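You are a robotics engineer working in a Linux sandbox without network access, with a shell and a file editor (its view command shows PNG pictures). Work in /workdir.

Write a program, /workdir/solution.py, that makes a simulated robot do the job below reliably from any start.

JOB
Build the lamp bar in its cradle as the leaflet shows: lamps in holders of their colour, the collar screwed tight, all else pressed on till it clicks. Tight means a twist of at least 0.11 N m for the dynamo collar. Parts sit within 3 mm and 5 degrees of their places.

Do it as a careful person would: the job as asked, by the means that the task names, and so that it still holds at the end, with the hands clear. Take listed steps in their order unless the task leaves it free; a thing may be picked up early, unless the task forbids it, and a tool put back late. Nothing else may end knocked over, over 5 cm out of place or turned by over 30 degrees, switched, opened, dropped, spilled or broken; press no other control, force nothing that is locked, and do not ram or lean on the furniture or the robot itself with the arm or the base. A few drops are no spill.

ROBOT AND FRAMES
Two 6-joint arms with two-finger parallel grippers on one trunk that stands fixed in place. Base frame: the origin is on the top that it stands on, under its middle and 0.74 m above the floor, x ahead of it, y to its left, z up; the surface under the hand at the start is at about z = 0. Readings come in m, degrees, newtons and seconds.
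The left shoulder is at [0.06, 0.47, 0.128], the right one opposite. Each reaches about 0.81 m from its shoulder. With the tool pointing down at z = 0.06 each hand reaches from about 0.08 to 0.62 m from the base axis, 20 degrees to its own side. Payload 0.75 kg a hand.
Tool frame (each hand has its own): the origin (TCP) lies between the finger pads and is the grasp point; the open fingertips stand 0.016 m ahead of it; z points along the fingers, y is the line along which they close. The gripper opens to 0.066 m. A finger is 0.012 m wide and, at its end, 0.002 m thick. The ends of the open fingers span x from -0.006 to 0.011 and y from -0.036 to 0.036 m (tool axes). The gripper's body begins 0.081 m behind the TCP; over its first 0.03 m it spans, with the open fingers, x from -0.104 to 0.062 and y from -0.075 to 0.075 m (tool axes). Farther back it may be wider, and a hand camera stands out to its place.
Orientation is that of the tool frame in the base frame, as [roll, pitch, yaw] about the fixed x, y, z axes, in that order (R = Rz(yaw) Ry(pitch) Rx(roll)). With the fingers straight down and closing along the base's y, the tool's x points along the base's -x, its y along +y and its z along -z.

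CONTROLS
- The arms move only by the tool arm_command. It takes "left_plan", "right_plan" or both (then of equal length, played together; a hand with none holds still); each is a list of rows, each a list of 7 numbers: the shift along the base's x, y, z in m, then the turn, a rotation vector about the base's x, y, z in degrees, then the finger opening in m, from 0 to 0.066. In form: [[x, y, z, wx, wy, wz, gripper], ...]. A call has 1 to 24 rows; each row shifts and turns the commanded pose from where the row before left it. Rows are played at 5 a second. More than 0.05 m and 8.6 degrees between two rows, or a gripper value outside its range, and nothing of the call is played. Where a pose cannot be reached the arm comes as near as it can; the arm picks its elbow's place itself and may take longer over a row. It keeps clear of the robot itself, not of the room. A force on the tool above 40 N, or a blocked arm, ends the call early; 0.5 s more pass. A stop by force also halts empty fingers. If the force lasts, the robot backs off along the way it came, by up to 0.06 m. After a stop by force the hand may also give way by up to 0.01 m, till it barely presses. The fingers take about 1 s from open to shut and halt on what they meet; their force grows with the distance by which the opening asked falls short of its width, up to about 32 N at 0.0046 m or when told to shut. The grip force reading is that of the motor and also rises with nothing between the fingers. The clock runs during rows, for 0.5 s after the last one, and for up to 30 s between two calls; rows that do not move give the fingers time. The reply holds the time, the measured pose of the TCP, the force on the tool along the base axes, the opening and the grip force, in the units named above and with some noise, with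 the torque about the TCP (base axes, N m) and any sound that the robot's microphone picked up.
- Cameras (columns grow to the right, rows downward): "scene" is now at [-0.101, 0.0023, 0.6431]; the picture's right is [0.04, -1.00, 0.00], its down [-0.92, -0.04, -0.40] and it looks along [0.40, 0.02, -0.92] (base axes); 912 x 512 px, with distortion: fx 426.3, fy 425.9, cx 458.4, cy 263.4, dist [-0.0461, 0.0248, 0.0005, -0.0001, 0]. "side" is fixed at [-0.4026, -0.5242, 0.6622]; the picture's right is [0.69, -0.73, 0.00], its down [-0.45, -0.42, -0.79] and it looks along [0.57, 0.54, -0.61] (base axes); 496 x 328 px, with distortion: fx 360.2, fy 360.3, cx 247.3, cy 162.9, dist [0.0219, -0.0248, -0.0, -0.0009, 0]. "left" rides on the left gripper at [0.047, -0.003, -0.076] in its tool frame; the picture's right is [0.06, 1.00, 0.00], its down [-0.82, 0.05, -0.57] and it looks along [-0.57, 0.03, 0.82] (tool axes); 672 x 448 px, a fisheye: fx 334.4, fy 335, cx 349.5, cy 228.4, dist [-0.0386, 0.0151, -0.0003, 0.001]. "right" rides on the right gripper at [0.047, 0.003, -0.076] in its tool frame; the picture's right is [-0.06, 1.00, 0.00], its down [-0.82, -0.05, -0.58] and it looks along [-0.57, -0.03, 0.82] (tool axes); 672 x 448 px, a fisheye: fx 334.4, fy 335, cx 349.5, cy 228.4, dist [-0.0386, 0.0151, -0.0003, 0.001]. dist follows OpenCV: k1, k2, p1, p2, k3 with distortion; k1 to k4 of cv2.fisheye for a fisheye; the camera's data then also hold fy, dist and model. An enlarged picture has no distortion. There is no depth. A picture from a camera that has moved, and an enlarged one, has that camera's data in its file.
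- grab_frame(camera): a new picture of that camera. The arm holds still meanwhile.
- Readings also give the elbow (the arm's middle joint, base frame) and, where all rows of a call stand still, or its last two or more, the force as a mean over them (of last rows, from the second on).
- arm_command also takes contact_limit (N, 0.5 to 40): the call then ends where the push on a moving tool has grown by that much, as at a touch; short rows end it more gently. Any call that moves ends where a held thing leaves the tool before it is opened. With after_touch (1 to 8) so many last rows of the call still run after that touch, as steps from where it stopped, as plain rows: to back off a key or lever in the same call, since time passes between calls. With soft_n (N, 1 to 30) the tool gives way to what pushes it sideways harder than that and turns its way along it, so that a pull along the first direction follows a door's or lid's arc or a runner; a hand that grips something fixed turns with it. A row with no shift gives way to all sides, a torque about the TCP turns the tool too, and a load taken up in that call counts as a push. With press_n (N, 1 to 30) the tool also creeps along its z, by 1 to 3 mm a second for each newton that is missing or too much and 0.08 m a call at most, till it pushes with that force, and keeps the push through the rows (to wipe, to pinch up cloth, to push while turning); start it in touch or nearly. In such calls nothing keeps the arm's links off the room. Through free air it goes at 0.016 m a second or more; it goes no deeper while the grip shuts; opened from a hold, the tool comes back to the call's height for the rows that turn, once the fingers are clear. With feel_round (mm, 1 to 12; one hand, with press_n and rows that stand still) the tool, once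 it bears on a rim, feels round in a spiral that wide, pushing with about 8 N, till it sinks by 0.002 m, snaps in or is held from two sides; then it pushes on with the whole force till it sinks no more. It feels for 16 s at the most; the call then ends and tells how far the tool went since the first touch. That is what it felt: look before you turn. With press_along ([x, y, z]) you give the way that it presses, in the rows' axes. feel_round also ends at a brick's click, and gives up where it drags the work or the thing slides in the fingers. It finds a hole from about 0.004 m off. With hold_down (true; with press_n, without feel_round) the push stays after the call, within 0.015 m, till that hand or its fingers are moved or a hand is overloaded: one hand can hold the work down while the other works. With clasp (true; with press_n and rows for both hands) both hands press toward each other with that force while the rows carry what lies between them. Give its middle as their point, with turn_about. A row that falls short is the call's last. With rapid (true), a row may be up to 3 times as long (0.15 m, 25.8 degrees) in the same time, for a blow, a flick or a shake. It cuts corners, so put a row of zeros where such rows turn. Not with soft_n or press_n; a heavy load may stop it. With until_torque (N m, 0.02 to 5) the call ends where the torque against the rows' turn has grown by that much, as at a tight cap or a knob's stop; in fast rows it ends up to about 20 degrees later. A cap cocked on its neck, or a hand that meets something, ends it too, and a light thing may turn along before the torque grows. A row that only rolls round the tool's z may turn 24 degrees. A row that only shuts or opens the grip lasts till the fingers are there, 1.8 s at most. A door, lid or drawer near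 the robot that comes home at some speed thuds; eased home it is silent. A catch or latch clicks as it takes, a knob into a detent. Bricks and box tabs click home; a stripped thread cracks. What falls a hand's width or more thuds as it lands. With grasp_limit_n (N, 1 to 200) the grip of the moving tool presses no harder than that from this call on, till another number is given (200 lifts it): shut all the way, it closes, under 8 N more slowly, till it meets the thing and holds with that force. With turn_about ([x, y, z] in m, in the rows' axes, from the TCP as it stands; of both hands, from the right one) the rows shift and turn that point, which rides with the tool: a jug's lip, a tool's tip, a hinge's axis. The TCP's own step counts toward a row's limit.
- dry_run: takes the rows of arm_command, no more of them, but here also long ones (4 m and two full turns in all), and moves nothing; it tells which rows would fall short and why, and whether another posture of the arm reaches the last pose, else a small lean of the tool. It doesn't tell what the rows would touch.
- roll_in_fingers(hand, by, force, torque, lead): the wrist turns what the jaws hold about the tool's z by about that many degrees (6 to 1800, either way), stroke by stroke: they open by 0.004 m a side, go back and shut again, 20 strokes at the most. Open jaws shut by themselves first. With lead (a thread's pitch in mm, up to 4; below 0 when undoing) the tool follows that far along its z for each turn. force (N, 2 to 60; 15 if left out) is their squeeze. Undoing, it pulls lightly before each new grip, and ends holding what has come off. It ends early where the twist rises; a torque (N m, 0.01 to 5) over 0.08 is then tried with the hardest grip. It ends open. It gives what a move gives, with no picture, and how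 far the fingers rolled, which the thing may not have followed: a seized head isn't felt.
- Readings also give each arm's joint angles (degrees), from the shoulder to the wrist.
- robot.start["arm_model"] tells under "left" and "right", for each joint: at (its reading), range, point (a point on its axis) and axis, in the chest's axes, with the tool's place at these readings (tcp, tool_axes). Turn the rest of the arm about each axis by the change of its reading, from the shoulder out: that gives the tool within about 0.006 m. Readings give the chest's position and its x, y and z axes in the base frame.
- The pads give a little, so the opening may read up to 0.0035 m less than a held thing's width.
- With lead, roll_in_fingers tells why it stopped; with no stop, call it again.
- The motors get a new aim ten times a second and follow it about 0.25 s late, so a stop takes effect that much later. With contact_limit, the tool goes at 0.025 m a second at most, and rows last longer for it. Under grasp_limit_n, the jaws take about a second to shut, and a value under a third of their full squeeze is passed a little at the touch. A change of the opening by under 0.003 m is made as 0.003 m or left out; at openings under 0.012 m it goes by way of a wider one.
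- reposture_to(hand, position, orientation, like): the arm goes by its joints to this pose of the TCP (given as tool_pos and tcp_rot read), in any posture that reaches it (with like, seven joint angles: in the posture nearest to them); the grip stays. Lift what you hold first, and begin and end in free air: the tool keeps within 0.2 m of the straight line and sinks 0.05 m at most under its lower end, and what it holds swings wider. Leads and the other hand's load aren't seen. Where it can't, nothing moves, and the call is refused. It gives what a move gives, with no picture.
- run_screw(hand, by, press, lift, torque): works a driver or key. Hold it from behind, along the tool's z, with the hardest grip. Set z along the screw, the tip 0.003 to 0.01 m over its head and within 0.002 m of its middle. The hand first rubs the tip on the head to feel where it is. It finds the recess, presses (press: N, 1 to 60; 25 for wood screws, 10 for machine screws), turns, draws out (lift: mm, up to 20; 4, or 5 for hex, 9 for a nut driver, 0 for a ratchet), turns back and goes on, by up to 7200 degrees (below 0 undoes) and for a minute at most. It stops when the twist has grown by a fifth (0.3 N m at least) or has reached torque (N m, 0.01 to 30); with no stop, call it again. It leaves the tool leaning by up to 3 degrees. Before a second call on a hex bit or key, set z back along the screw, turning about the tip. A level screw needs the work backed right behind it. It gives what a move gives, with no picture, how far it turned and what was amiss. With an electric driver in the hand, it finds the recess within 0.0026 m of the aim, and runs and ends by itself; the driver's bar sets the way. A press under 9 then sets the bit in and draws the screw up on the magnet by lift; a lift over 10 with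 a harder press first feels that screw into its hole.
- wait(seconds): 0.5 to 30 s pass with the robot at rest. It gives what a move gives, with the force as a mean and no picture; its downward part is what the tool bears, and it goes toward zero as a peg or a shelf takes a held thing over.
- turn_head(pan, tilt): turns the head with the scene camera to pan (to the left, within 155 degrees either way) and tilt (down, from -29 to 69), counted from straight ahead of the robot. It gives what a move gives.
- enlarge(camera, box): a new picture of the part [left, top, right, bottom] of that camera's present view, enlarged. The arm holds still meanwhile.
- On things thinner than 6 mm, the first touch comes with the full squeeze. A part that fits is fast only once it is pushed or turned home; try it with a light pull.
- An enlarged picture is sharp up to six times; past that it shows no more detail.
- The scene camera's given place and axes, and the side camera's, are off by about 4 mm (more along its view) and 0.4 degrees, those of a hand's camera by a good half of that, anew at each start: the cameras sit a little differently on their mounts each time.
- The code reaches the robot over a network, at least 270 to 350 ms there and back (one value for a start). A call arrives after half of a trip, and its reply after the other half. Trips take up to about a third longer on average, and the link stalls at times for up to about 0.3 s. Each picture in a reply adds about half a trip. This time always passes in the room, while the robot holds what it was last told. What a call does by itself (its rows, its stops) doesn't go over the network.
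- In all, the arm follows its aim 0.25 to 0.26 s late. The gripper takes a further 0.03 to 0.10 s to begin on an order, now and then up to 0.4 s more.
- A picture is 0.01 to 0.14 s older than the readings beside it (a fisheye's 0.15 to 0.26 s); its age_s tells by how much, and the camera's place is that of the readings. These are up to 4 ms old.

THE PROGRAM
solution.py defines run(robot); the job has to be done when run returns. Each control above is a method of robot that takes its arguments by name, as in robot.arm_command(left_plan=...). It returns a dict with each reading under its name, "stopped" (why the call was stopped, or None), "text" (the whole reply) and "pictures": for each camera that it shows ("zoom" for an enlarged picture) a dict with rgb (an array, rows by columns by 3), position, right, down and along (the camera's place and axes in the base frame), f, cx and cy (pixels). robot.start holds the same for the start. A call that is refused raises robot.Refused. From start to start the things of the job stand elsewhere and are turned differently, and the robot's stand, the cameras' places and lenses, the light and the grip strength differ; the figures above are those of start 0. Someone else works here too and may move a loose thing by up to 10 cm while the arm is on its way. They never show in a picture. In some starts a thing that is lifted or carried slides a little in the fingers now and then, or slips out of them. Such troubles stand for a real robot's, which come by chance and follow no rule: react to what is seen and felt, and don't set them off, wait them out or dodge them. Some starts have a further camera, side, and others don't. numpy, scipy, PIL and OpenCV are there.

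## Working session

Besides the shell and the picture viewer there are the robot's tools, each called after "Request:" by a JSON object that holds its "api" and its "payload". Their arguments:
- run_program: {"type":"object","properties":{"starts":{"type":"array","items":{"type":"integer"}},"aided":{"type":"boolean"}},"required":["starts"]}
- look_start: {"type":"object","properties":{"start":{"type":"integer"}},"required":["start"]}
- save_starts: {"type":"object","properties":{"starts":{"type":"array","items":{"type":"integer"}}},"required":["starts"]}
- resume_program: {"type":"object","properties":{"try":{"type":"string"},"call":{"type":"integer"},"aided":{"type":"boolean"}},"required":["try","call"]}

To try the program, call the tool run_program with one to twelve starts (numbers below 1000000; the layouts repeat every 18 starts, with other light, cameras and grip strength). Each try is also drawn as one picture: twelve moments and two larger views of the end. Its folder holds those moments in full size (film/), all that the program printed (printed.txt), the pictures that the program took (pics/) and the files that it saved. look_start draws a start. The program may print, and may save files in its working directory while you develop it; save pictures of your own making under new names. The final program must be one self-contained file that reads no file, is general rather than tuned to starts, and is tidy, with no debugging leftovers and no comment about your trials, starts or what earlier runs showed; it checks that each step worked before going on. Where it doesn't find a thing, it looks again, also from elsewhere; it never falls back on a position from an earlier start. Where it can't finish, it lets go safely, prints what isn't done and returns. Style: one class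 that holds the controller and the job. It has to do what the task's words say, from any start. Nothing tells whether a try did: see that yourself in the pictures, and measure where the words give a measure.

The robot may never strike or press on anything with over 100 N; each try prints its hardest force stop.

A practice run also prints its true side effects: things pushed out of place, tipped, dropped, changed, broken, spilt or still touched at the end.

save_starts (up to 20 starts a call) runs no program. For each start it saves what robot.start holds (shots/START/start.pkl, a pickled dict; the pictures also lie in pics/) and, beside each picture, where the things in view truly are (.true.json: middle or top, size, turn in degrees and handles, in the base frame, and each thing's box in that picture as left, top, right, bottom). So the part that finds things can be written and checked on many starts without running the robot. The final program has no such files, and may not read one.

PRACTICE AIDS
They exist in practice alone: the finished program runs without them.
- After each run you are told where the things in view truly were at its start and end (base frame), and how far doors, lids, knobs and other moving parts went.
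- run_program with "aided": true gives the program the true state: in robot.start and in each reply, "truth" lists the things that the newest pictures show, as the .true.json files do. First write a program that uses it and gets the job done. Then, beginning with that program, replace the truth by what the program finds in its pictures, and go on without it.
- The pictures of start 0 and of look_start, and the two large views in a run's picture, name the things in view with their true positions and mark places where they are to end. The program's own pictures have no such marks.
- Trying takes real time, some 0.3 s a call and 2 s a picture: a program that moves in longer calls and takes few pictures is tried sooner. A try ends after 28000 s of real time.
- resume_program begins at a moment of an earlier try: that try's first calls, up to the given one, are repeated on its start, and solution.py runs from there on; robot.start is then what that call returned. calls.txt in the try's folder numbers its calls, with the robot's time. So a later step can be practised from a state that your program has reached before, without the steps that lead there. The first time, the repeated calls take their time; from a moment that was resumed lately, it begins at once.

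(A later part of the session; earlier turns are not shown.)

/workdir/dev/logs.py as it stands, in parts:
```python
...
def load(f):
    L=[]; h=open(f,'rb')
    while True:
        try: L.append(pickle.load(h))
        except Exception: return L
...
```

Request:
{"api": "run_program", "payload": {"starts": [8,9,10,11], "aided": true}}

```text
start 8: the program ran to its end; ended at 1921 s after 946 calls; force stops 0; side effects: none; picture: runs/039_start8/film.png
truly, at the start (base frame, m): dynamo middle [0.178, -0.064, 0.012], turned -105.0 degrees; dynamo collar middle [0.185, -0.17, 0.025], turned 149.0 degrees; blinker block middle [0.194, -0.259, 0.007], turned -61.0 degrees; red lamp middle [0.171, 0.196, 0.007], turned -116.0 degrees; green lamp middle [0.038, 0.202, 0.007], turned 30.0 degrees; yellow lamp middle [0.283, 0.311, 0.007], turned 116.0 degrees; yellow lamp middle [0.07, 0.29, 0.007], turned 95.0 degrees; green lamp middle [0.314, -0.132, 0.007], turned 34.0 degrees; red lamp middle [0.193, 0.011, 0.007], turned 92.0 degrees; lamp lens middle [0.334, 0.103, 0.012], turned -112.0 degrees; lamp lens middle [0.33, 0.164, 0.012], turned -53.0 degrees; lamp lens middle [0.295, 0.215, 0.018], turned 5.0 degrees; lamp lens middle [0.117, 0.208, 0.012], turned -115.0 degrees; lamp lens middle [0.318, -0.002, 0.012], turned -123.0 degrees; lamp lens middle [0.231, 0.352, 0.012], turned -180.0 degrees; propeller middle [0.279, -0.439, 0.008], turned 80.0 degrees
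truly, at the end (base frame, m): dynamo middle [0.12, -0.014, 0.06], turned -92.0 degrees; dynamo collar middle [0.12, -0.014, 0.045], turned -141.0 degrees; blinker block middle [0.12, -0.064, 0.031], turned -90.0 degrees; red lamp middle [0.121, 0.151, 0.034], turned 134.0 degrees; green lamp middle [0.121, 0.111, 0.034], turned 88.0 degrees; yellow lamp middle [0.121, 0.071, 0.034], turned 103.0 degrees; yellow lamp middle [0.12, -0.099, 0.034], turned -61.0 degrees; green lamp middle [0.12, -0.138, 0.034], turned -124.0 degrees; red lamp middle [0.12, -0.178, 0.035], turned -15.0 degrees; lamp lens middle [0.121, 0.071, 0.039], turned 104.0 degrees; lamp lens middle [0.12, -0.099, 0.039], turned -79.0 degrees; lamp lens middle [0.121, 0.111, 0.039], turned 89.0 degrees; lamp lens middle [0.12, -0.139, 0.039], turned -89.0 degrees; lamp lens middle [0.12, -0.179, 0.039], turned 0.0 degrees; lamp lens middle [0.121, 0.151, 0.039], turned 135.0 degrees; propeller middle [0.127, -0.028, 0.076], turned 30.0 degrees
 in row 24 (left hand): the arm was blocked (upper arm on something outside); the commanded pose is now the measured one
red lamp: stopped in row 4 (left hand): the arm was blocked (upper arm on something outside); the commanded pose is now the measured one
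yellow lamp: stopped in row 2 (left hand): the arm was blocked (upper arm on something outside); the commanded pose is now the measured one
red lamp: the red lamp slipped out of the fingers
lens: stopped in row 3 (left hand): the arm was blocked (upper arm on something outside); the commanded pose is now the measured one
lens: stopped in row 3 (left hand): the arm was blocked (upper arm on something outside); the commanded pose is now the measured one
lens: stopped in row 4 (left hand): the arm was blocked (upper arm on something outside); the commanded pose is now the measured one
lens: no clear way for the arm
The lamp bar is built.
tries 18 picks 33

start 9: the program ran to its end; ended at 1617 s after 738 calls; force stops 0; side effects: none; picture: runs/039_start9/film.png
truly, at the start (base frame, m): dynamo middle [0.445, -0.008, 0.012], turned -11.0 degrees; dynamo collar middle [0.429, -0.158, 0.026], turned -65.0 degrees; blinker block middle [0.399, -0.314, 0.007], turned 117.0 degrees; red lamp middle [0.421, 0.328, 0.013], turned -158.0 degrees; green lamp middle [0.226, 0.324, 0.007], turned 157.0 degrees; yellow lamp middle [0.29, 0.345, 0.007], turned -45.0 degrees; yellow lamp middle [0.398, 0.23, 0.013], turned 151.0 degrees; green lamp middle [0.429, 0.152, 0.013], turned 106.0 degrees; red lamp middle [0.376, 0.469, 0.007], turned 78.0 degrees; lamp lens middle [0.272, 0.257, 0.012], turned 46.0 degrees; lamp lens middle [0.481, 0.188, 0.012], turned -17.0 degrees; lamp lens middle [0.543, 0.287, 0.012], turned 32.0 degrees; lamp lens middle [0.196, 0.218, 0.012], turned -119.0 degrees; lamp lens middle [0.509, 0.395, 0.012], turned 82.0 degrees; lamp lens middle [0.367, 0.387, 0.012], turned -36.0 degrees; propeller middle [0.202,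 -0.321, 0.008], turned 134.0 degrees
truly, at the end (base frame, m): dynamo middle [0.27, 0.036, 0.06], turned 91.0 degrees; dynamo collar middle [0.27, 0.036, 0.045], turned 0.0 degrees; blinker block middle [0.27, -0.014, 0.031], turned 90.0 degrees; red lamp middle [0.27, -0.129, 0.034], turned -76.0 degrees; green lamp middle [0.27, -0.089, 0.034], turned -59.0 degrees; yellow lamp middle [0.269, 0.121, 0.034], turned 145.0 degrees; yellow lamp middle [0.27, -0.049, 0.034], turned -19.0 degrees; green lamp middle [0.269, 0.161, 0.034], turned 89.0 degrees; red lamp middle [0.269, 0.201, 0.034], turned 103.0 degrees; lamp lens middle [0.269, 0.161, 0.039], turned 105.0 degrees; lamp lens middle [0.27, -0.049, 0.039], turned -91.0 degrees; lamp lens middle [0.27, -0.089, 0.039], turned -104.0 degrees; lamp lens middle [0.269, 0.121, 0.039], turned 106.0 degrees; lamp lens middle [0.27, -0.129, 0.039], turned -119.0 degrees; lamp lens middle [0.269, 0.201, 0.039], turned 120.0 degrees; propeller middle [0.276, 0.021, 0.076], turned 30.0 degrees
The lamp bar is built.
tries 19 picks 26

start 10: the program ran to its end; ended at 1601 s after 757 calls; force stops 0; side effects: none; picture: runs/039_start10/film.png
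truly, at the start (base frame, m): dynamo middle [0.396, -0.137, 0.012], turned -44.0 degrees; dynamo collar middle [0.42, -0.058, 0.021], turned -84.0 degrees; blinker block middle [0.411, -0.294, 0.007], turned 72.0 degrees; red lamp middle [0.425, 0.245, 0.007], turned 166.0 degrees; green lamp middle [0.268, 0.306, 0.007], turned -175.0 degrees; yellow lamp middle [0.433, 0.188, 0.007], turned 92.0 degrees; yellow lamp middle [0.262, 0.398, 0.007], turned -173.0 degrees; green lamp middle [0.495, 0.262, 0.007], turned 138.0 degrees; red lamp middle [0.351, 0.12, 0.013], turned 2.0 degrees; lamp lens middle [0.397, 0.306, 0.012], turned 107.0 degrees; lamp lens middle [0.434, 0.08, 0.012], turned -78.0 degrees; lamp lens middle [0.28, 0.03, 0.012], turned 132.0 degrees; lamp lens middle [0.373, 0.377, 0.012], turned 144.0 degrees; lamp lens middle [0.361, 0.029, 0.018], turned -108.0 degrees; lamp lens middle [0.211, 0.249, 0.012], turned 130.0 degrees; propeller middle [0.23, -0.417, 0.008], turned -155.0 degrees
truly, at the end (base frame, m): dynamo middle [0.22, -0.014, 0.06], turned -90.0 degrees; dynamo collar middle [0.22, -0.014, 0.045], turned -65.0 degrees; blinker block middle [0.22, -0.064, 0.031], turned -91.0 degrees; red lamp middle [0.22, 0.151, 0.034], turned 121.0 degrees; green lamp middle [0.22, 0.111, 0.034], turned 105.0 degrees; yellow lamp middle [0.221, -0.099, 0.034], turned -164.0 degrees; yellow lamp middle [0.22, 0.071, 0.034], turned 178.0 degrees; green lamp middle [0.221, -0.139, 0.034], turned -105.0 degrees; red lamp middle [0.221, -0.179, 0.034], turned -121.0 degrees; lamp lens middle [0.22, 0.071, 0.039], turned 105.0 degrees; lamp lens middle [0.22, 0.151, 0.039], turned 121.0 degrees; lamp lens middle [0.221, -0.139, 0.039],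 turned -75.0 degrees; lamp lens middle [0.22, 0.111, 0.039], turned 91.0 degrees; lamp lens middle [0.221, -0.099, 0.039], turned -104.0 degrees; lamp lens middle [0.221, -0.179, 0.039], turned -15.0 degrees; propeller middle [0.23, -0.002, 0.076], turned 150.0 degrees
lens: stopped in row 9 (left hand): the arm was blocked (upper arm on something outside); the commanded pose is now the measured one
The lamp bar is built.
tries 17 picks 29

start 11: the program ran to its end; ended at 1641 s after 787 calls; force stops 0; side effects: none; picture: runs/039_start11/film.png
truly, at the start (base frame, m): dynamo middle [0.318, 0.281, 0.012], turned 53.0 degrees; dynamo collar middle [0.395, -0.119, 0.027], turned 6.0 degrees; blinker block middle [0.283, -0.26, 0.007], turned 95.0 degrees; red lamp middle [0.463, 0.037, 0.007], turned -145.0 degrees; green lamp middle [0.187, 0.29, 0.007], turned 154.0 degrees; yellow lamp middle [0.229, 0.354, 0.007], turned 1.0 degrees; yellow lamp middle [0.336, 0.226, 0.007], turned -127.0 degrees; green lamp middle [0.468, -0.131, 0.007], turned 57.0 degrees; red lamp middle [0.247, 0.279, 0.007], turned 169.0 degrees; lamp lens middle [0.487, 0.317, 0.012], turned 79.0 degrees; lamp lens middle [0.276, 0.403, 0.012], turned -91.0 degrees; lamp lens middle [0.42, 0.091, 0.018], turned 104.0 degrees; lamp lens middle [0.555, 0.336, 0.012], turned -53.0 degrees; lamp lens middle [0.475, 0.386, 0.012], turned 50.0 degrees; lamp lens middle [0.2, 0.081, 0.012], turned 49.0 degrees; propeller middle [0.336, -0.438, 0.008], turned -45.0 degrees
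truly, at the end (base frame, m): dynamo middle [0.27, 0.036, 0.06], turned 91.0 degrees; dynamo collar middle [0.27, 0.036, 0.045], turned 18.0 degrees; blinker block middle [0.27, -0.014, 0.031], turned 90.0 degrees; red lamp middle [0.271, -0.128, 0.034], turned -122.0 degrees; green lamp middle [0.27, 0.161, 0.034], turned 90.0 degrees; yellow lamp middle [0.27, 0.121, 0.034], turned 92.0 degrees; yellow lamp middle [0.27, -0.049, 0.034], turned 75.0 degrees; green lamp middle [0.271, -0.088, 0.034], turned -74.0 degrees; red lamp middle [0.27, 0.201, 0.034], turned 91.0 degrees; lamp lens middle [0.27, 0.161, 0.039], turned 105.0 degrees; lamp lens middle [0.27, 0.201, 0.039], turned 135.0 degrees; lamp lens middle [0.27, 0.121, 0.039], turned 105.0 degrees; lamp lens middle [0.271, -0.129, 0.039], turned -120.0 degrees; lamp lens middle [0.271, -0.089, 0.039], turned -91.0 degrees; lamp lens middle [0.27, -0.049, 0.039], turned -90.0 degrees; propeller middle [0.255, 0.039, 0.076], turned -91.0 degrees
The lamp bar is built.
tries 21 picks 26
```

```bash
cd /workdir/dev; python - <<'EOF'
import sys; sys.path.insert(0,'.')
from an import *
for r in ['039_start8','039_start10']:
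    L=load(f'/workdir/runs/{r}/log.pkl')
    for e in L:
        if e[3].get('stopped') and 'twist' not in e[3]['stopped']:
            h='left' if 'left' in e[3]['stopped'] else 'right'
            print(r,e[0],e[3]['clock'],e[3]['stopped'][:70],e[3][h+'_joint angles'],'elbow',e[3][h+'_elbow'],'tcp',e[3][h+'_tool_pos'],e[3][h+'_force'])
EOF
cat p1_geo.py | sed -n 60,222p
```

```text
039_start8 34 99.8 stopped in row 24 (left hand): the arm was blocked (upper arm on somet [57.6, -22.7, 0.0, 126.2, 23.1, 50.1, 102.4] elbow [0.0269, 0.521, 0.428] tcp [0.1822, 0.1653, 0.191] [3.1, -2.8, -0.5]
039_start8 240 657.9 stopped in row 24 (left hand): the arm was blocked (upper arm on somet [83.6, -22.5, 0.0, 146.1, 34.0, 41.6, 104.9] elbow [0.0529, 0.53, 0.4279] tcp [0.0146, 0.2099, 0.088] [-0.7, -1.6, 0.2]
039_start8 242 660.4 stopped in row 3 (left hand): the arm was blocked (upper arm on someth [83.5, -22.5, 0.0, 142.8, 30.4, 46.8, 108.9] elbow [0.0529, 0.53, 0.4279] tcp [0.0154, 0.2096, 0.0991] [-1.0, -3.3, 1.2]
039_start8 264 697.3 stopped in row 4 (left hand): the arm was blocked (upper arm on someth [75.4, -22.2, 0.0, 151.5, 53.5, 37.8, 86.3] elbow [0.045, 0.526, 0.428] tcp [0.0282, 0.2033, 0.082] [1.4, -0.7, 0.3]
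039_start8 266 699.8 stopped in row 3 (left hand): the arm was blocked (upper arm on someth [75.2, -22.2, 0.0, 149.1, 51.2, 40.9, 90.7] elbow [0.045, 0.526, 0.428] tcp [0.0266, 0.1993, 0.0916] [0.5, -0.8, 2.7]
039_start8 324 800.8 stopped in row 2 (left hand): the arm was blocked (upper arm on someth [86.3, -22.7, 0.0, 146.6, 1.0, 57.7, 0.5] elbow [0.056, 0.5312, 0.428] tcp [0.069, 0.2878, 0.0608] [-0.3, -2.9, 0.2]
039_start8 326 803.5 stopped in row 3 (left hand): the arm was blocked (upper arm on someth [86.2, -22.7, 0.0, 144.0, 0.7, 62.1, 0.5] elbow [0.056, 0.5312, 0.428] tcp [0.0697, 0.2865, 0.0725] [0.1, -1.1, -0.7]
039_start8 611 1292.3 stopped in row 3 (left hand): the arm was blocked (upper arm on someth [71.3, -22.1, 0.0, 147.5, -37.4, 62.4, -91.3] elbow [0.041, 0.5249, 0.4279] tcp [0.22, 0.3329, 0.0865] [-0.6, 1.1, 0.9]
039_start8 613 1295.0 stopped in row 3 (left hand): the arm was blocked (upper arm on someth [71.2, -22.2, 0.0, 142.0, -35.6, 68.3, -95.5] elbow [0.041, 0.5249, 0.4279] tcp [0.2241, 0.3241, 0.1114] [0.8, -2.0, 1.1]
039_start8 614 1296.5 stopped in row 3 (left hand): the arm was blocked (upper arm on someth [71.2, -22.2, 0.0, 138.2, -34.5, 73.7, -100.4] elbow [0.041, 0.5249, 0.4279] tcp [0.2248, 0.3229, 0.1301] [0.9, -2.5, -0.3]
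039_start8 615 1298.1 stopped in row 4 (left hand): the arm was blocked (upper arm on someth [71.7, -22.2, 0.0, 132.6, -32.8, 77.6, -105.2] elbow [0.0419, 0.525, 0.4281] tcp [0.2253, 0.3077, 0.155] [0.1, -1.8, 0.8]
039_start8 648 1356.7 stopped in row 3 (left hand): the arm was blocked (upper arm on someth [70.8, -22.2, 0.0, 147.7, -37.6, 62.2, -90.1] elbow [0.0409, 0.5251, 0.4281] tcp [0.2212, 0.3351, 0.0861] [0.4, 1.0, 1.2]
039_start8 650 1359.3 stopped in row 3 (left hand): the arm was blocked (upper arm on someth [70.7, -22.2, 0.0, 142.5, -35.9, 68.3, -93.5] elbow [0.0409, 0.5251, 0.4281] tcp [0.225, 0.3279, 0.1096] [0.9, -1.1, 2.4]
039_start8 651 1360.7 stopped in row 3 (left hand): the arm was blocked (upper arm on someth [70.7, -22.2, 0.1, 140.3, -34.9, 72.4, -96.9] elbow [0.0409, 0.5251, 0.4281] tcp [0.2244, 0.33, 0.1209] [2.0, -2.9, -0.5]
039_start8 652 1362.2 stopped in row 3 (left hand): the arm was blocked (upper arm on someth [70.6, -22.2, 0.1, 135.7, -33.7, 77.6, -99.5] elbow [0.0409, 0.5251, 0.4281] tcp [0.2254, 0.3255, 0.1425] [-0.6, -2.6, 0.0]
039_start8 703 1447.6 stopped in row 4 (left hand): the arm was blocked (upper arm on someth [68.9, -22.2, 0.1, 158.0, -51.9, -22.2, 39.8] elbow [0.039, 0.5239, 0.4281] tcp [0.1177, 0.1564, 0.1137] [-1.1, 1.2, 0.7]
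039_start8 705 1450.3 stopped in row 4 (left hand): the arm was blocked (upper arm on someth [69.3, -22.2, 0.1, 155.8, -62.6, -18.6, 51.8] elbow [0.0393, 0.5252, 0.428] tcp [0.119, 0.1544, 0.1119] [0.5, -2.0, 0.0]
039_start8 731 1505.3 stopped in row 3 (left hand): the arm was blocked (upper arm on someth [48.3, -24.0, 0.1, 150.3, 59.6, 47.9, 75.6] elbow [0.015, 0.52, 0.4259] tcp [0.1228, 0.2077, 0.1087] [2.2, -1.6, 0.8]
039_start8 732 1507.4 stopped in row 3 (left hand): the arm was blocked (upper arm on someth [48.3, -24.0, 0.1, 148.3, 56.0, 50.8, 80.9] elbow [0.015, 0.52, 0.4259] tcp [0.1212, 0.2088, 0.1144] [2.8, -2.6, -1.9]
039_start10 498 1071.4 stopped in row 9 (left hand): the arm was blocked (upper arm on someth [58.1, -22.0, 0.0, 155.4, -12.9, 19.0, -158.8] elbow [0.0301, 0.519, 0.4279] tcp [0.2067, 0.2621, 0.0463] [1.3, 0.4, -0.3]
039_start10 500 1073.9 stopped in row 3 (left hand): the arm was blocked (upper arm on someth [58.0, -22.0, 0.0, 153.3, -9.5, 22.9, -162.4] elbow [0.0301, 0.5191, 0.428] tcp [0.2066, 0.2601, 0.0514] [2.3, -2.1, 0.8]
    """The shift and the rotation vector, in base axes, that lead from one pose to another."""
    turn = Rotation.from_matrix(end[..., :3, :3] @ np.swapaxes(start[..., :3, :3], -1, -2))
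    return np.concatenate([end[..., :3, 3] - start[..., :3, 3], turn.as_rotvec()], -1)


def moved(pose, steps):
    """The pose shifted and turned about its own origin, in base axes."""
    return frame(pose[:3, 3] + steps[..., :3], steps[..., 3:6]) @ frame(-pose[:3, 3]) @ pose


def aligned(pose, other):
    """The pose brought to the other's origin and axis with no turn about that axis."""
    return moved(pose, np.append(other[:3, 3] - pose[:3, 3], np.cross(pose[:3, 2], other[:3, 2])))


def norm(vectors):
    return np.linalg.norm(vectors, axis=-1)


def unit(vectors):
    return vectors / (norm(vectors)[..., None] + 1e-12)


def dot(a, b):
    return (a * b).sum(-1)


def circle(count):
    angles = np.arange(count) * 2 * np.pi / count
    return np.stack([np.cos(angles), np.sin(angles), 0 * angles], -1)


def ramp(value, low, high):
    return np.clip((value - low) / (high - low), 0, 1)


def leaning(position, heading, lean, roll):
    """A tool pose with the hand leaning toward a heading; at no roll its camera is on that side."""
    return frame(position) @ turned(EZ, heading) @ turned(EY, lean) @ turned(EX, np.pi) @ turned(EZ, roll)


def above(tool, height):
    """Tool poses raised as steeply as can be with neither finger moving toward what lies between them."""
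    closing = tool[..., :3, 1]
    return shifted(tool, height * unit(EZ - closing * closing[..., 2:]))


def bearing(vector):
    return np.arctan2(vector[..., 1], vector[..., 0])


def middle_of(thing, pose):
    return carry(pose, thing.middle[None])[..., 0, :]


# ---------------------------------------------------------------- the arms

SIDE = {"left": -1, "right": 1}
SHOULDER = {"left": np.array([0.06, 0.47, 0.128]), "right": np.array([0.06, -0.47, 0.128])}
UPPER_ARM, UPPER_BEND, FOREARM, HAND_LENGTH = 0.3059, np.arctan(0.2), 0.3, 0.2
JOINT_RANGE = np.array([[-175, 175], [-104, 70], [2, 178], [-175, 175], [-105, 126], [-175, 175]]) * DEG
FLANGE = turned(EY, 90 * DEG)
STIFFNESS = np.array([80, 265, 227, 52, 87, 30.0])
FULLY_OPEN, FINGERTIP, PAD_MIDDLE = 0.066, 0.016, 0.0025


def arm_links(hand, joints):
    """Elbow, wrist and tool pose for joint angles (... x 6)."""
    side, q = SIDE[hand], np.moveaxis(joints, -1, 0)
    waist = shifted(turned(EZ, side * q[0]), SHOULDER[hand])
    elbow = waist @ turned(EY, q[1] + UPPER_BEND) @ frame(UPPER_ARM * EZ)
    wrist = elbow @ turned(EY, q[2] - UPPER_BEND - np.pi / 2) @ frame(FOREARM * EX)
    tool = wrist @ turned(EX, side * q[3]) @ turned(EY, q[4]) @ turned(EX, side * q[5])
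    return elbow[..., :3, 3], wrist[..., :3, 3], tool @ FLANGE @ frame(HAND_LENGTH * EZ)


def tool_pose(hand, joints):
    return arm_links(hand, joints)[2]


def solve_arm(hand, tool):
    """Both sets of joint angles (... x 2 x 6) for tool poses; nan where out of reach."""
    side = SIDE[hand]
    wrist = tool[..., :3, 3] - HAND_LENGTH * tool[..., :3, 2] - SHOULDER[hand]
    out, up, span = norm(wrist[..., :2]), wrist[..., 2], norm(wrist)
    cosine = (UPPER_ARM ** 2 + span ** 2 - FOREARM ** 2) / (2 * UPPER_ARM * span)
    waist = np.arctan2(wrist[..., 1], wrist[..., 0])
    upper = np.arctan2(out, up) - np.arccos(np.clip(cosine, -1, 1))
    lower = np.arctan2(out - UPPER_ARM * np.sin(upper), up - UPPER_ARM * np.cos(upper))
    rest = np.swapaxes(turned(EZ, waist) @ turned(EY, lower - np.pi / 2), -1, -2)[..., :3, :3]
    rest = rest @ tool[..., :3, :3] @ FLANGE[:3, :3].T
    joints = np.stack([np.stack([
        side * waist, upper - UPPER_BEND, lower - upper + UPPER_BEND,
        side * np.arctan2(flip * rest[..., 1, 0], -flip * rest[..., 2, 0]),
        flip * np.arccos(np.clip(rest[..., 0, 0], -1, 1)),
        side * np.arctan2(flip * rest[..., 0, 1], flip * rest[..., 0, 2])], -1) for flip in (1, -1)], -2)
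    joints[cosine >= 1] = np.nan
    return joints


def joint_room(joints):
    """How far the nearest joint is from the end of its range (negative: beyond it or out of reach)."""
    room = np.minimum(joints - JOINT_RANGE[:, 0], JOINT_RANGE[:, 1] - joints).min(-1)
    return np.nan_to_num(room, nan=-1.0)


def joint_give(joints):
    """How far each joint sags under the arm's weight, and how far it sticks behind its aim."""
    upper = joints[1] + UPPER_BEND
    out = UPPER_ARM * np.sin(upper) + FOREARM * np.sin(joints[1] + joints[2])
    sag = np.array([0, 0.1 + 2.3 * out, 0.5, 0, 0, 0])
    stick = np.array([0.26, 0.15 + 1.2 * out, 0.52, 0.2, 0.15, 0.25])
    return sag * DEG, stick * DEG


def joint_loads(hand, joints, point, force):
    """The torques with which the joints (... x 6) push a point of the tool with a force."""
    spots = carry(tool_pose(hand, joints[..., None, :] + 1e-4 * np.vstack([np.zeros(6), np.eye(6)])), point[None])
    return (spots[..., 1:, 0, :] - spots[..., :1, 0, :]) @ force / 1e-4


def hand_pieces(opening):
    """The gripper as convex pieces, each given by two cross sections (z, x from, x to, y from, y to)."""
    gap = opening / MM / 2
    pieces = [[(-81, -23, 23, -75, 75), (-112, -23, 23, -75, 75)],
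              [(-112, -30, 30, -30, 30), (-215, -30, 30, -30, 30)],
              [(-68, 42, 56, -9, 9), (-88, 20, 63, -9, 9)],
              [(-95, -95, -50, -27, 27), (-128, -108, -25, -27, 27)],
              [(-128, -108, -25, -27, 27), (-148, -70, -25, -27, 27)]]
    finger = [(16, -4, 9, 0, 2), (-32, -21, 23, 5, 26), (-50, -27, 29, 7, 30), (-81, -23, 23, 9, 30)]
    for side in (1, -1):
        cuts = [(z, x0, x1, side * (gap + y0), side * (gap + y1)) for z, x0, x1, y0, y1 in finger]
        pieces += [list(pair) for pair in zip(cuts, cuts[1:])]
    return np.array(pieces) * MM


def inside_hand(points, opening):
    """Which points, given in the tool's frame, lie within the gripper."""
    first, second = np.swapaxes(hand_pieces(opening), 0, 1)
    x, y, z = np.moveaxis(points[..., None, :], -1, 0)
    share = (z - first[:, 0]) / (second[:, 0] - first[:, 0])
    _, x0, x1, y0, y1 = np.moveaxis(first + share[..., None] * (second - first), -1, 0)
    return ((share > 0) & (share < 1) & (x > x0) & (x < x1) & ((y - y0) * (y - y1) < 0)).any(-1)


def piece_points(piece, spacing):
    """Points on the skin of one piece of the gripper."""
    points = []
    for share in np.linspace(0, 1, int(abs(piece[1, 0] - piece[0, 0]) / spacing) + 2):
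        z, x0, x1, y0, y1 = piece[0] + share * (piece[1] - piece[0])
        x, y = np.meshgrid(*[np.linspace(a, b, int(abs(b - a) / spacing) + 2) for a, b in ((x0, x1), (y0, y1))])
        skin = np.ones(x.shape, bool)
        skin[1:-1, 1:-1] = share in (0, 1)
        points.append(np.stack([x[skin], y[skin], np.full(skin.sum(), z)], -1))
    return np.vstack(points)


@lru_cache
def hand_points(opening):
    """Points all over the gripper, closer together at the fingertips."""
    return np.vstack([piece_points(piece, 4 * MM if piece[0, 0] > 0 else 12 * MM) for piece in hand_pieces(opening)])
```

View /workdir/runs/039_start8/film.png

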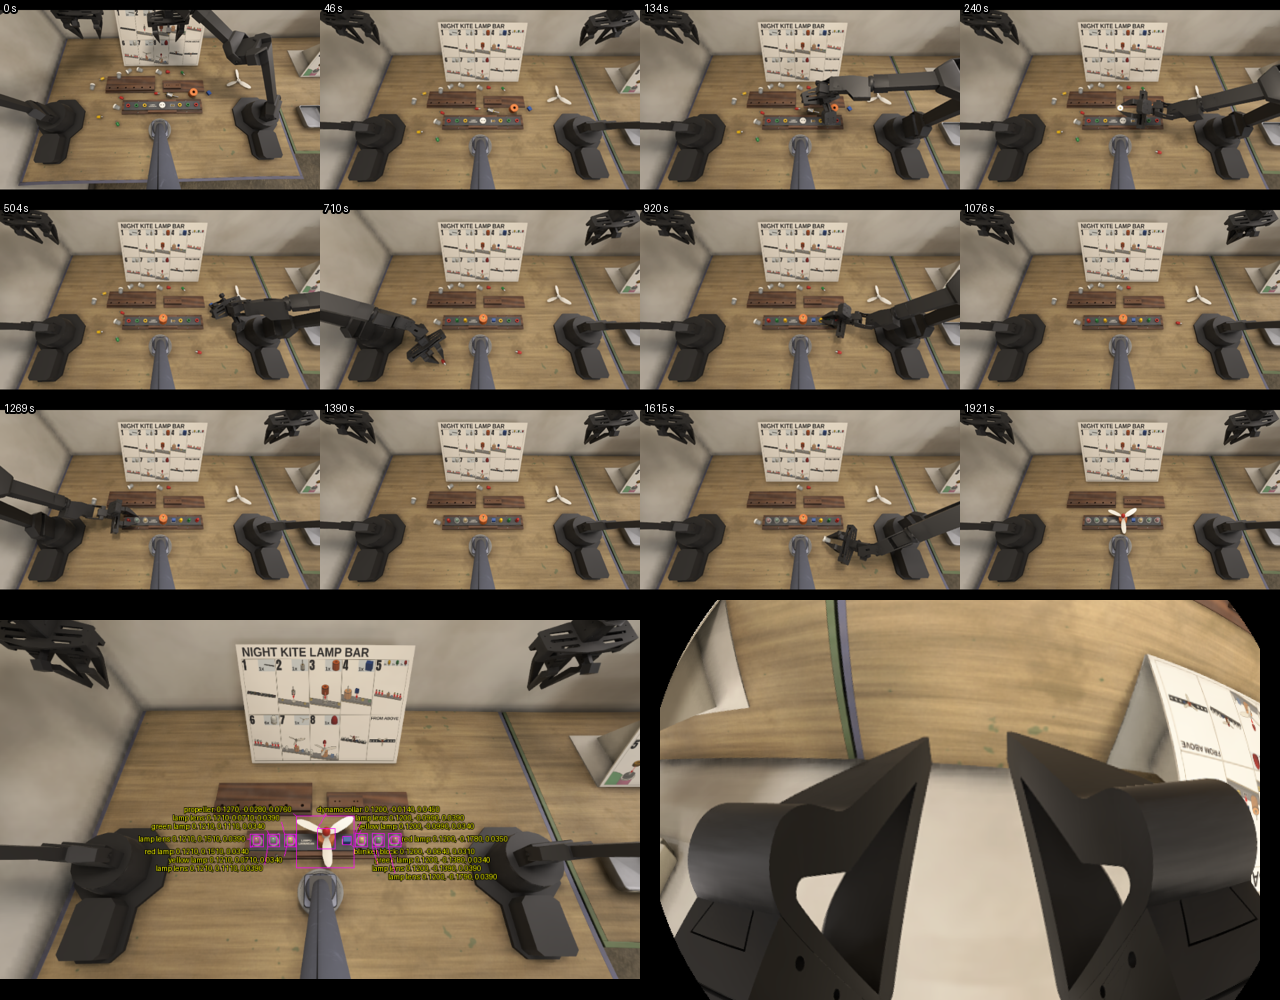

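```bash
cd /workdir/dev; python st.py 039_start8 039_start9 039_start10 039_start11 | cut -c1-190; cat st.py | head -30
```

```text
39_start8 dynamo      r 60 s r449 q3 137 low 2 bear 5 F 12 off [1. 0.] tilt 1 ok
39_start8 collar      r 0 s r461 q3  86 low 7 bear 3 F 1 off [-0. -0.] tilt 0 ok
39_start8 blinker     r 60 s r412 q3  88 low 3 bear 4 F 7 off [1. 1.] tilt 0 ok
39_start8 yellow lamp l 60 s r393 q3 148 low 1 bear 6 F 12 off [1. 0.] tilt 1 ok
39_start8 green lamp  l 60 s r353 q3 156 low 2 bear 6 F 7 off [1. 0.] tilt 1 ok
39_start8 red lamp    l 60 s r314 q3 162 low 5 bear 5 F 7 off [ 1. -2.] tilt 1 ok
39_start8 yellow lamp r 60 s r364 q3 153 low 1 bear 6 F 12 off [-1. -1.] tilt 0 ok
39_start8 green lamp  r 60 s r325 q3 161 low 1 bear 5 F 7 off [ 1. -1.] tilt 1 ok
39_start8 red lamp    r 60 s r290 q3 160 low 2 bear 7 F 17 off [-3.  3.] tilt 2 FAIL
39_start8 red lamp    r 52 s r287 q3 161 low 1 bear 8 F 17 off [1. 1.] tilt 1 FAIL
39_start8 lens        l 52 s r392 q3 144 low 4 bear 6 F 17 off [-1. -0.] tilt 0 ok
39_start8 lens        l 60 s r357 q3 154 low 3 bear 5 F 7 off [-1. -0.] tilt 2 ok
39_start8 lens        l 60 s r317 q3 161 low 4 bear 5 F 7 off [ 0. -1.] tilt 1 ok
39_start8 lens        r 45 s r371 q3 141 low 5 bear 5 F 12 off [-0. -0.] tilt 1 ok
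39_start8 lens        r 60 s r331 q3 159 low 9 bear 5 F 12 off [1. 1.] tilt 1 ok
39_start8 lens        r 52 t r299 q3 115 low 3 bear 5 F 7 off [-1. -0.] tilt 1 ok
39_start8 propeller   r 45 t r460 q3  68 low 3 bear 12 F 23 off [  7.1 -14.9] tilt 0 ok
39_start8 cap         r 60 s r447 q3 140 low 1 bear 7 F 17 off [nan nan] tilt None ok
39_start9 dynamo      l 45 t r479 q3  86 low 1 bear 5 F 12 off [-1.  1.] tilt 0 ok
39_start9 collar      r 0 s r549 q3  55 low 8 bear 3 F 1 off [2. 0.] tilt 0 ok
39_start9 blinker     r 60 s r502 q3  92 low 2 bear 4 F 12 off [-0.  1.] tilt 3 ok
39_start9 yellow lamp l 60 s r396 q3 144 low 1 bear 6 F 12 off [-0. -0.] tilt 1 ok
39_start9 green lamp  l 60 s r364 q3 149 low 2 bear 5 F 12 off [1. 1.] tilt 0 ok
39_start9 red lamp    l 60 s r332 q3 154 low 2 bear 5 F 12 off [-0. -0.] tilt 1 ok
39_start9 yellow lamp r 60 s r462 q3 134 low 2 bear 5 F 7 off [1. 1.] tilt 1 ok
39_start9 green lamp  r 60 s r427 q3 134 low 2 bear 3 F 4 off [-2.  1.] tilt 1 FAIL
39_start9 green lamp  r 60 s r430 q3 125 low 3 bear 5 F 7 off [-0.  1.] tilt 1 ok
39_start9 red lamp    r 60 s r395 q3 139 low 1 bear 7 F 12 off [-0.  1.] tilt 1 ok
39_start9 lens        l 52 s r401 q3 140 low 4 bear 5 F 12 off [-1. -1.] tilt 1 ok
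39_start9 lens        l 60 s r369 q3 145 low 3 bear 4 F 7 off [ 1. -1.] tilt 2 ok
39_start9 lens        l 60 s r335 q3 157 low 4 bear 5 F 12 off [2. 0.] tilt 2 ok
39_start9 lens        r 45 s r468 q3 120 low 5 bear 6 F 12 off [-0. -0.] tilt 1 ok
39_start9 lens        r 52 s r429 q3 135 low 4 bear 5 F 12 off [-0. -0.] tilt 1 ok
39_start9 lens        r 60 s r396 q3 147 low 4 bear 5 F 12 off [1. 0.] tilt 1 ok
39_start9 propeller   r 45 t r547 q3  52 low 1 bear 11 F 23 off [  7.1 -15. ] tilt 1 ok
39_start9 cap         r 60 s r537 q3 110 low 2 bear 4 F 8 off [nan nan] tilt None FAIL
39_start9 cap         r 60 s r539 q3 106 low 1 bear 7 F 17 off [nan nan] tilt None ok
9_start10 dynamo      r 60 s r477 q3 130 low 3 bear 5 F 12 off [-0.  -1.1] tilt 1 ok
9_start10 collar      r 0 t r486 q3  77 low 9 bear 3 F 1 off [1.  0.9] tilt 0 ok
9_start10 blinker     r 60 s r440 q3  69 low 5 bear 4 F 12 off [-1.  -1.1] tilt 1 ok
9_start10 yellow lamp l 60 s r419 q3 142 low 3 bear 6 F 12 off [-0.   0.9] tilt 0 ok
9_start10 green lamp  l 60 s r384 q3 149 low 2 bear 6 F 7 off [-1.  -0.1] tilt 1 ok
9_start10 red lamp    l 60 s r347 q3 157 low 5 bear 7 F 12 off [-0.   0.9] tilt 0 ok
9_start10 yellow lamp r 60 s r396 q3 147 low 2 bear 5 F 12 off [-1.  -0.1] tilt 1 ok
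9_start10 green lamp  r 60 s r360 q3 155 low 2 bear 8 F 17 off [-0.  -0.1] tilt 1 FAIL
9_start10 red lamp    r 60 s r325 q3 160 low 2 bear 5 F 7 off [ 1.  -1.1] tilt 1 ok
9_start10 lens        l 52 s r423 q3 137 low 3 bear 6 F 17 off [ 1.  -1.1] tilt 0 ok
9_start10 lens        l 45 s r388 q3 136 low 7 bear 4 F 7 off [ 1.  -1.1] tilt 2 ok
9_start10 lens        l 52 s r352 q3 151 low 3 bear 5 F 12 off [-0.  -0.1] tilt 1 ok
9_start10 lens        r 52 s r397 q3 141 low 5 bear 6 F 17 off [-0.  -0.1] tilt 1 ok
9_start10 lens        r 52 s r363 q3 149 low 5 bear 8 F 17 off [ 1.  -0.1] tilt 1 ok
9_start10 lens        r 52 t r336 q3 107 low 4 bear 5 F 7 off [-1.   0.9] tilt 2 ok
9_start10 propeller   r 45 t r485 q3  50 low 1 bear 11 F 23 off [10.  10.9] tilt 0 ok
9_start10 cap         l 60 s r508 q3  76 low 1 bear 6 F 12 off [nan nan] tilt None ok
9_start11 dynamo      l 52 t r471 q3 121 low 4 bear 6 F 17 off [-0.   0.8] tilt 2 ok
9_start11 collar      r 0 s r551 q3  52 low 13 bear 2 F 1 off [ 1.  -1.2] tilt 0 ok
9_start11 blinker     r 60 s r501 q3  93 low 2 bear 3 F 4 off [-3.  -0.2] tilt 2 FAIL
9_start11 blinker     r 60 s r501 q3  93 low 1 bear 3 F 4 off [-2.  -0.2] tilt 1 FAIL
9_start11 blinker     r 60 s r502 q3  93 low 4 bear 5 F 12 off [-1.   0.8] tilt 1 ok
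9_start11 yellow lamp l 60 s r393 q3 144 low 3 bear 6 F 12 off [-0.  -0.2] tilt 0 ok
9_start11 green lamp  l 60 s r362 q3 142 low 1 bear 5 F 7 off [ 1.  -0.2] tilt 0 ok
9_start11 red lamp    l 60 s r329 q3 146 low 2 bear 5 F 7 off [-0.  -0.2] tilt 0 ok
9_start11 yellow lamp r 60 s r464 q3 134 low 4 bear 6 F 12 off [-1.   0.8] tilt 1 ok
9_start11 green lamp  r 60 s r430 q3 141 low 1 bear 6 F 12 off [-0.  -0.2] tilt 0 ok
9_start11 red lamp    r 60 s r392 q3 149 low 1 bear 6 F 7 off [ 2.  -1.2] tilt 0 ok
9_start11 lens        l 52 s r396 q3 142 low 6 bear 6 F 12 off [ 1.  -1.2] tilt 1 ok
9_start11 lens        l 52 s r363 q3 146 low 3 bear 5 F 12 off [ 1.  -0.2] tilt 1 ok
9_start11 lens        l 60 s r330 q3 159 low 4 bear 4 F 8 off [ 1.  -1.2] tilt 2 FAIL
9_start11 lens        l 60 s r330 q3 161 low 2 bear 6 F 12 off [ 2.  -0.2] tilt 1 ok
9_start11 lens        r 52 s r466 q3 124 low 3 bear 6 F 12 off [-1.  -0.2] tilt 1 ok
9_start11 lens        r 60 s r434 q3 133 low 6 bear 5 F 12 off [2.  0.8] tilt 1 ok
9_start11 lens        r 60 s r396 q3 148 low 5 bear 3 F 4 off [-0.   0.8] tilt 1 FAIL
9_start11 lens        r 60 s r397 q3 148 low 3 bear 7 F 17 off [1.  0.8] tilt 1 ok
9_start11 propeller   r 45 t r549 q3  55 low 2 bear 12 F 29 off [-16.    0.7] tilt 1 ok
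9_start11 cap         r 60 s r542 q3 115 low 4 bear 6 F 17 off [nan nan] tilt None ok
from an import *
import re
# per try: kind, hand, reach, outcome, true tilt and offset when lined up
rows=[]
for d in sys.argv[1:]:
    R=Run(d); lines=open(R.d+'/trace.txt').read().split('\n'); kind=None
    clock={n:e[3]['clock'] for n,e in R.L.items() if 'clock' in e[3]}
    holds=list(R.views('hold')); 
    def at(t): return min(clock,key=lambda n:abs(clock[n]-t)-1e-6*n)
    i=0
    for i,l in enumerate(lines):
        w=l.split()
        if len(w)>2 and w[1]=='==':
            kind=l.split('== ')[1].split(' [')[0]; hand='left' if ' left ' in l else 'right'; lean=re.search(r'lean (\d+) cam (\w+)',l).groups()
        if len(w)>2 and w[1]=='try':
            j=i+1; low=[]; bear=[]
            while lines[j].split()[1:2] in (['lower'],['bear']):
                (low if 'lower' in lines[j] else bear).append(lines[j].split()); j+=1
            ok='seated' in lines[j]; n=at(float(low[-1][0])); T=R.tool(n,hand); q=R.b.joints(hand)/DEG
            p,t=R.truth(n,kind,T[:3,3])
            seats=[centre(kind,R.bar@frame((0,y*MM,z*MM))) for s in STEPS for k,y,z in s if k==kind]
            off=(p-min(seats,key=lambda s:norm(s-p)))*1000 if p is not None else np.full(3,np.nan)
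            print(d[-9:],f'{kind:11s}',hand[0],lean[0],lean[1][0],'r%3d'%(norm(T[:2,3]-SHOULDER[hand][:2])*1000),'q3 %3d'%q[2],'low',len(low),'bear',len(bear),'F',bear[-1][2] if bear else '-', 'off',off[:2].round(1),'tilt',t and t['tilt'],'ok' if ok else 'FAIL')
```

```bash
cd /workdir/dev; cat p6_plan.py
```

```text
    # ------------------------------------------------------------ planning

    @staticmethod
    def pinch_width(kind, grasp):
        if abs(grasp[2, 1]) > 0.7:
            return np.ptp(PARTS[kind].hull[:, 2])
        return (13.5 if kind == "blinker" and abs(grasp[0, 1]) > 0.7 else PINCH[kind][2]) * MM

    @staticmethod
    def approaches(kind, pose, to_fit):
        """How a hand may be turned to a part, in the part's frame, as (cost, heading, lean, roll)."""
        up = pose[2, :3]
        if abs(up[2]) < 0.7:
            headings = bearing(up) + np.array([0, -15, 15] + [-30, 30] * (not to_fit)) * DEG
            leans = [40, 45, 52, 60, 75, 90, 105, 120, 135]
        else:
            headings, leans = np.arange(12) * 30 * DEG, [0, 25, 45] if up[2] > 0 else [180, 155, 135]
        sides = np.unique(np.round(headings / (90 * DEG)) % 4) * 90 * DEG if kind == "blinker" else headings
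        ways = [(0, heading, lean * DEG, 0) for heading, lean in product(sides, leans)
                if not to_fit or lean <= (0 if kind == "collar" else 60)]
        if abs(up[2]) < 0.7 and not to_fit and kind != "dynamo":
            ways += [(1.5, heading, 90 * DEG, 90 * DEG) for heading in headings]
        return ways

    @staticmethod
    def blade_cost(tools):
        """What it costs that the fingertips, open or shut, come near the propeller's blades or brush them."""
        tips = carry(tools, np.array(list(product(np.linspace(-4, 9, 6), (-18, -14, -10, 10, 14, 18), [16]))) * MM)
        room, raised = (np.min([blade.gap(tips + lift * EZ) for blade in BLADES], (0, 2)) for lift in (0, 1.5 * MM))
        return np.where(raised > 0, 2 * (1 - ramp(room, 0, 2 * MM)), np.inf)

    def grasps(self, kind, pose, things, to_fit):
        """Ways to pinch a part where it rests, across or end to end, as (cost, the tool's pose in its frame)."""
        low, high, _ = np.array(PINCH[kind]) * MM
        ends, axis = PARTS[kind].hull[:, 2], np.outer(np.arange(low + MM / 2, high, MM), EZ)
        found = []
        for own, heading, lean, endwise in self.approaches(kind, pose, to_fit):
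            heights = [(ends.min() + ends.max()) / 2] if endwise else np.arange(low + MM, high + 6 * MM, MM)
            heights, depths = np.meshgrid(heights, np.arange(0, 0.021, MM))
            grasps = (frame(np.outer(heights, EZ)) @ leaning((0, 0, 0), heading, lean, endwise)
                      @ frame(np.outer(depths - FINGERTIP, EZ)))
            width = self.pinch_width(kind, grasps[0])
            for roll in 0, np.pi:
                tools = grasps @ turned(EZ, roll) @ frame(-PAD_MIDDLE * EX)
                x, _, z = np.moveaxis(carry(inverse(tools), axis) - PAD_MIDDLE * EX, -1, 0)
                pad = ramp(np.minimum(FINGERTIP - z, 5 * MM + 0.32 * (FINGERTIP - z) - abs(x)), 0, 2.5 * MM).sum(1)
                tips = carry(tools, np.array(list(product((-4, 9), (-1, 1), [1]))) * [MM, width / 2, FINGERTIP])
                room = self.gaps(carry(pose, tips), things).min(1)
                foot = tips[..., 2].min(1) - low if to_fit else np.ones(len(tips))
                cost = (4 / (pad + 0.1) + 0.3 * (1 - ramp(room, 0, 2.5 * MM)) + 20 * abs(depths.ravel() - 0.007)
                        + 0.4 * (1 - ramp(foot, 0, 4 * MM)))
                if kind == "propeller":
                    cost += self.blade_cost(tools)
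                cost[(room < MM) | (foot < 1.5 * MM) | (pad < 2)] = np.inf
                if np.isfinite(cost).any():
                    found.append((own + cost.min() + 2 * abs((pose @ tools[0])[2, 1]), tools[cost.argmin()]))
        return found

    def reach(self, hand, tools, openings, things, margin=0.3 * MM, press=False):
        """For tool poses that are come at from above: the cost (inf if not possible) and posture of each."""
        postures = self.postures(hand, tools)
        hover = self.postures(hand, above(tools, HOVER))
        room = np.minimum(joint_room(postures), joint_room(hover))
        postures = np.nan_to_num(postures)
        cost = (2 * (1 - ramp(room, 2 * DEG, 15 * DEG)) + 0.6 * (1 - ramp(abs(postures[..., 4]), 5 * DEG, 25 * DEG))
                + 0.15 * norm(postures[..., [3, 5]]) + 1.5 * (1 - ramp(postures[..., 2], 25 * DEG, 70 * DEG)))
        if press:
            cost += 60 * norm(joint_loads(hand, postures, np.zeros(3), -EZ) / STIFFNESS)
            cost += 4 * ramp(norm(tools[:, None, :2, 3] - SHOULDER[hand][:2]), 0.54, 0.62)
        cost[(room < 3 * DEG) | (abs(np.nan_to_num(hover) - postures).max(-1) > 40 * DEG)] = np.inf
        postures, cost = postures[np.arange(len(cost)), cost.argmin(1)], cost.min(1)
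        fine = np.isfinite(cost)
        if fine.any():
            spare = np.min([self.clearance(hand, postures[fine], opening, things) for opening in openings], 0)
            raised = self.clearance(hand, self.postures_near(hand, above(tools[fine], 4 * MM), postures[fine]),
                                    max(openings), things)
            cost[fine] += np.where(spare > margin, 2 * (1 - ramp(raised, 0, 4.5 * MM)), np.inf)
        return cost, postures

    def postures_near(self, hand, tools, like):
        options = self.postures(hand, tools)
        return options[np.arange(len(like)), np.nan_to_num(norm(options - like[:, None]), nan=99).argmin(1)]

    def picks(self, kind, pose, things, to_fit):
        """Ways to pick a part up, the best first."""
        found, by_width = [], {}
        for own, grasp in self.grasps(kind, pose, things, to_fit):
            by_width.setdefault(self.pinch_width(kind, grasp), []).append((own, grasp))
        for hand, (width, grasps) in product(SIDE, by_width.items()):
            for extra, penalty in (0.016, 0), (0.009, 0.4), (0.005, 1.2):
                if not grasps:
                    break
                tools = pose @ np.array([grasp for _, grasp in grasps])
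                costs, postures = self.reach(hand, tools, (width, width + extra), things)
                found += [SimpleNamespace(cost=cost + own + penalty + self.restlessness * self.chance.random(),
                                          hand=hand, grasp=grasp, posture=posture, opening=width + extra, rest=None)
                          for cost, posture, (own, grasp) in zip(costs, postures, grasps) if np.isfinite(cost)]
                grasps = [grasp for grasp, cost in zip(grasps, costs) if cost > 1]
        return sorted(found, key=lambda pick: pick.cost)

    def fits(self, kind, hand, grasp, seat, things, margin=1.3 * MM):
        """Ways to bring a part so held to its seat, best in the head's view: costs, its poses there, postures."""
        turns = np.array(FITTING_TURNS.get(kind, range(0, 360, 15))) * DEG
        poses, width = seat @ turned(EZ, turns), self.pinch_width(kind, grasp)
        costs, postures = self.reach(hand, poses @ grasp, (width + 0.009,), things, margin, press=True)
        spots, eye = carry(seat, PARTS[kind].spots[0][::8, :3]), self.wide["scene"].pose[:3, 3]
        rays = spots[:, None] + unit(eye - spots)[:, None] * np.geomspace(0.003, 0.25, 24)[:, None]
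        for k in np.flatnonzero(np.isfinite(costs)):
            hidden = inside_hand(carry(inverse(poses[k] @ grasp), rays), width).any(1).mean()
            costs[k] += 1.5 * ramp(hidden, 0.4, 0.85) * (kind != "collar")
        return costs, poses, postures

    def plan_direct(self, kind, pose, seat, things):
        """The best pick from which a part can go straight to its seat, or None."""
        best = None
        for pick in self.picks(kind, pose, things, to_fit=True):
            if best and pick.cost > best.cost - 0.2:
                break
            pick.cost += self.fits(kind, pick.hand, pick.grasp, seat, things)[0].min()
            pick.cost += TOP_VIEW_COST[kind] * (pick.grasp[2, 0] > 0.1)
            if np.isfinite(pick.cost) and (best is None or pick.cost < best.cost):
                best = pick
        return best

    def free_spots(self, hand, things):
        """A few places on the table, with room around them, where a hand works well."""
        grid = floor_grid(0.02).reshape(-1, 3)
        inside = carry(inverse(self.furniture["bar"]), grid)
        grid = grid[(abs(inside[:, 1]) < 0.36) & (inside[:, 0] > -0.2) & (inside[:, 0] < 0.17)]
        grid = grid[norm(grid - self.furniture["bar"][:3, 3]) > PARTS["propeller"].radius + 0.03]
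        room = np.min([thing.gap(carry(inverse(pose), grid + 5 * MM * EZ)) for thing, pose in things], 0)
        cost = (abs(norm(grid[:, :2] - SHOULDER[hand][:2]) - 0.38) + 0.5 * norm(grid - self.furniture["bar"][:3, 3])
                - 4 * np.minimum(room, 0.065))
        spots = []
        for spot in grid[room > 0.03][np.argsort(cost[room > 0.03])]:
            if len(spots) < 4 and all(norm(spot - other) > 0.07 for other in spots):
                spots.append(spot)
        return spots

    @staticmethod
    def rests(kind, grasp, spot, tilt, hand):
        """Poses in which a part so held may be put down at a spot; a lying one has its top toward a shoulder."""
        thing = PARTS[kind]
        rolled = turned(EY, tilt) @ turned(EZ, np.arange(0, 360, 90 if kind == "blinker" else 5) * DEG)
        heights = (rolled @ grasp)[:, 2]
        upright = rolled[np.argmin(3 * abs(heights[:, 1]) + heights[:, 2]) if tilt else 0] @ frame(-thing.middle)
        headings = bearing(SHOULDER[hand] - spot) + np.array([0, -30, 30] if tilt else range(0, 360, 45)) * DEG
        return shifted(turned(EZ, headings) @ upright, spot - carry(upright, thing.hull)[:, 2].min() * EZ)

    def put_downs(self, kind, pick, spots, tilt, things):
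        """The pick, once for each pose in which it can put its part down at one of the spots."""
        rests = [(rest, (k, hand, turn)) for k, spot in enumerate(spots) for hand in SIDE
                 if 0.25 < norm(spot - SHOULDER[hand]) < 0.6
                 for turn, rest in enumerate(self.rests(kind, pick.grasp, spot, tilt, hand))]
        if not rests:
            return []
        tools = shifted(np.array([rest for rest, _ in rests]), 2 * MM * EZ) @ pick.grasp
        costs, postures = self.reach(pick.hand, tools, (self.pinch_width(kind, pick.grasp) + 0.01,), things)
        return [SimpleNamespace(**{**vars(pick), "cost": pick.cost + cost, "rest": rest, "rest_posture": posture,
                                   "where": where if tilt else where[0]})
                for (rest, where), cost, posture in zip(rests, costs, postures)
                if np.isfinite(cost) and self.gaps(carry(rest, PARTS[kind].cloud) + 2 * MM * EZ, things).min() > 0]

    def yet_to_come(self, kind):
        """The parts, as (shape, pose), that are not fitted now but may be by the time that one of a kind is."""
        last = max(k for k, step in enumerate(STEPS) if any(other == kind for other, _, _ in step))
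        return [(PARTS[other], self.seat(y, z)) for step in STEPS[:last + (KIT[kind] > 1)] for other, y, z in step]

    def plan_move(self, kind, pose, seat, things, limit=np.inf):
        """The best pick, with a pose to put the part down in from which it is easy to fit; or None."""
        picks = self.picks(kind, pose, things, to_fit=False)
        spots = [spot for hand in SIDE for spot in self.free_spots(hand, things)]
        for tilt in [0, 90 * DEG] if kind in STANDING else [90 * DEG]:
            options = [option for hand in SIDE for pick in [pick for pick in picks if pick.hand == hand][:8]
                       for option in self.put_downs(kind, pick, spots, tilt, things)]
            options.sort(key=lambda option: option.cost)
            best, tried = None, set()
            for option in options:
                if option.where not in tried and option.cost + 1 < (best.cost if best else limit):
                    tried.add(option.where)
                    onward = self.plan_direct(kind, option.rest, seat, things)
                    option.cost += 0.5 + (onward.cost if onward else 20 + norm(option.rest[:3, 3] - seat[:3, 3]))
                    if option.cost < (best.cost if best else limit):
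                        best = option
            if best:
                return best
        return None

    def choose(self, kind, seat):
        """The part to handle next for a seat, and how: straight to the seat, or to a better place first.

        Where nothing can be taken clear of everything, the fingers may nudge what is next to it.
        """
        parts = sorted(self.loose_parts(kind), key=lambda part: part.failures + norm(part.pose[:3, 3] - seat[:3, 3]))
        for nudging in 0, 2 * MM, 4 * MM, 8 * MM:
            best, chosen = np.inf, None
            for direct, part in product([True, False], parts):
                if best < part.failures + (1.3 if direct else 2.6):
                    continue
                things = [(shrunk(thing, nudging), pose) for thing, pose in self.surroundings(without=part)]
                pick = (self.plan_direct(kind, part.pose, seat, things) if direct
                        else self.plan_move(kind, part.pose, seat, things, best - part.failures))
                if pick and pick.cost + part.failures < best:
                    best, chosen = pick.cost + part.failures, (part, pick)
            if chosen:
                return chosen
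        raise Trouble(f"no way to take a {kind}")

    def seat(self, y, z):
        return self.furniture["bar"] @ frame((0, y * MM, z * MM))
```

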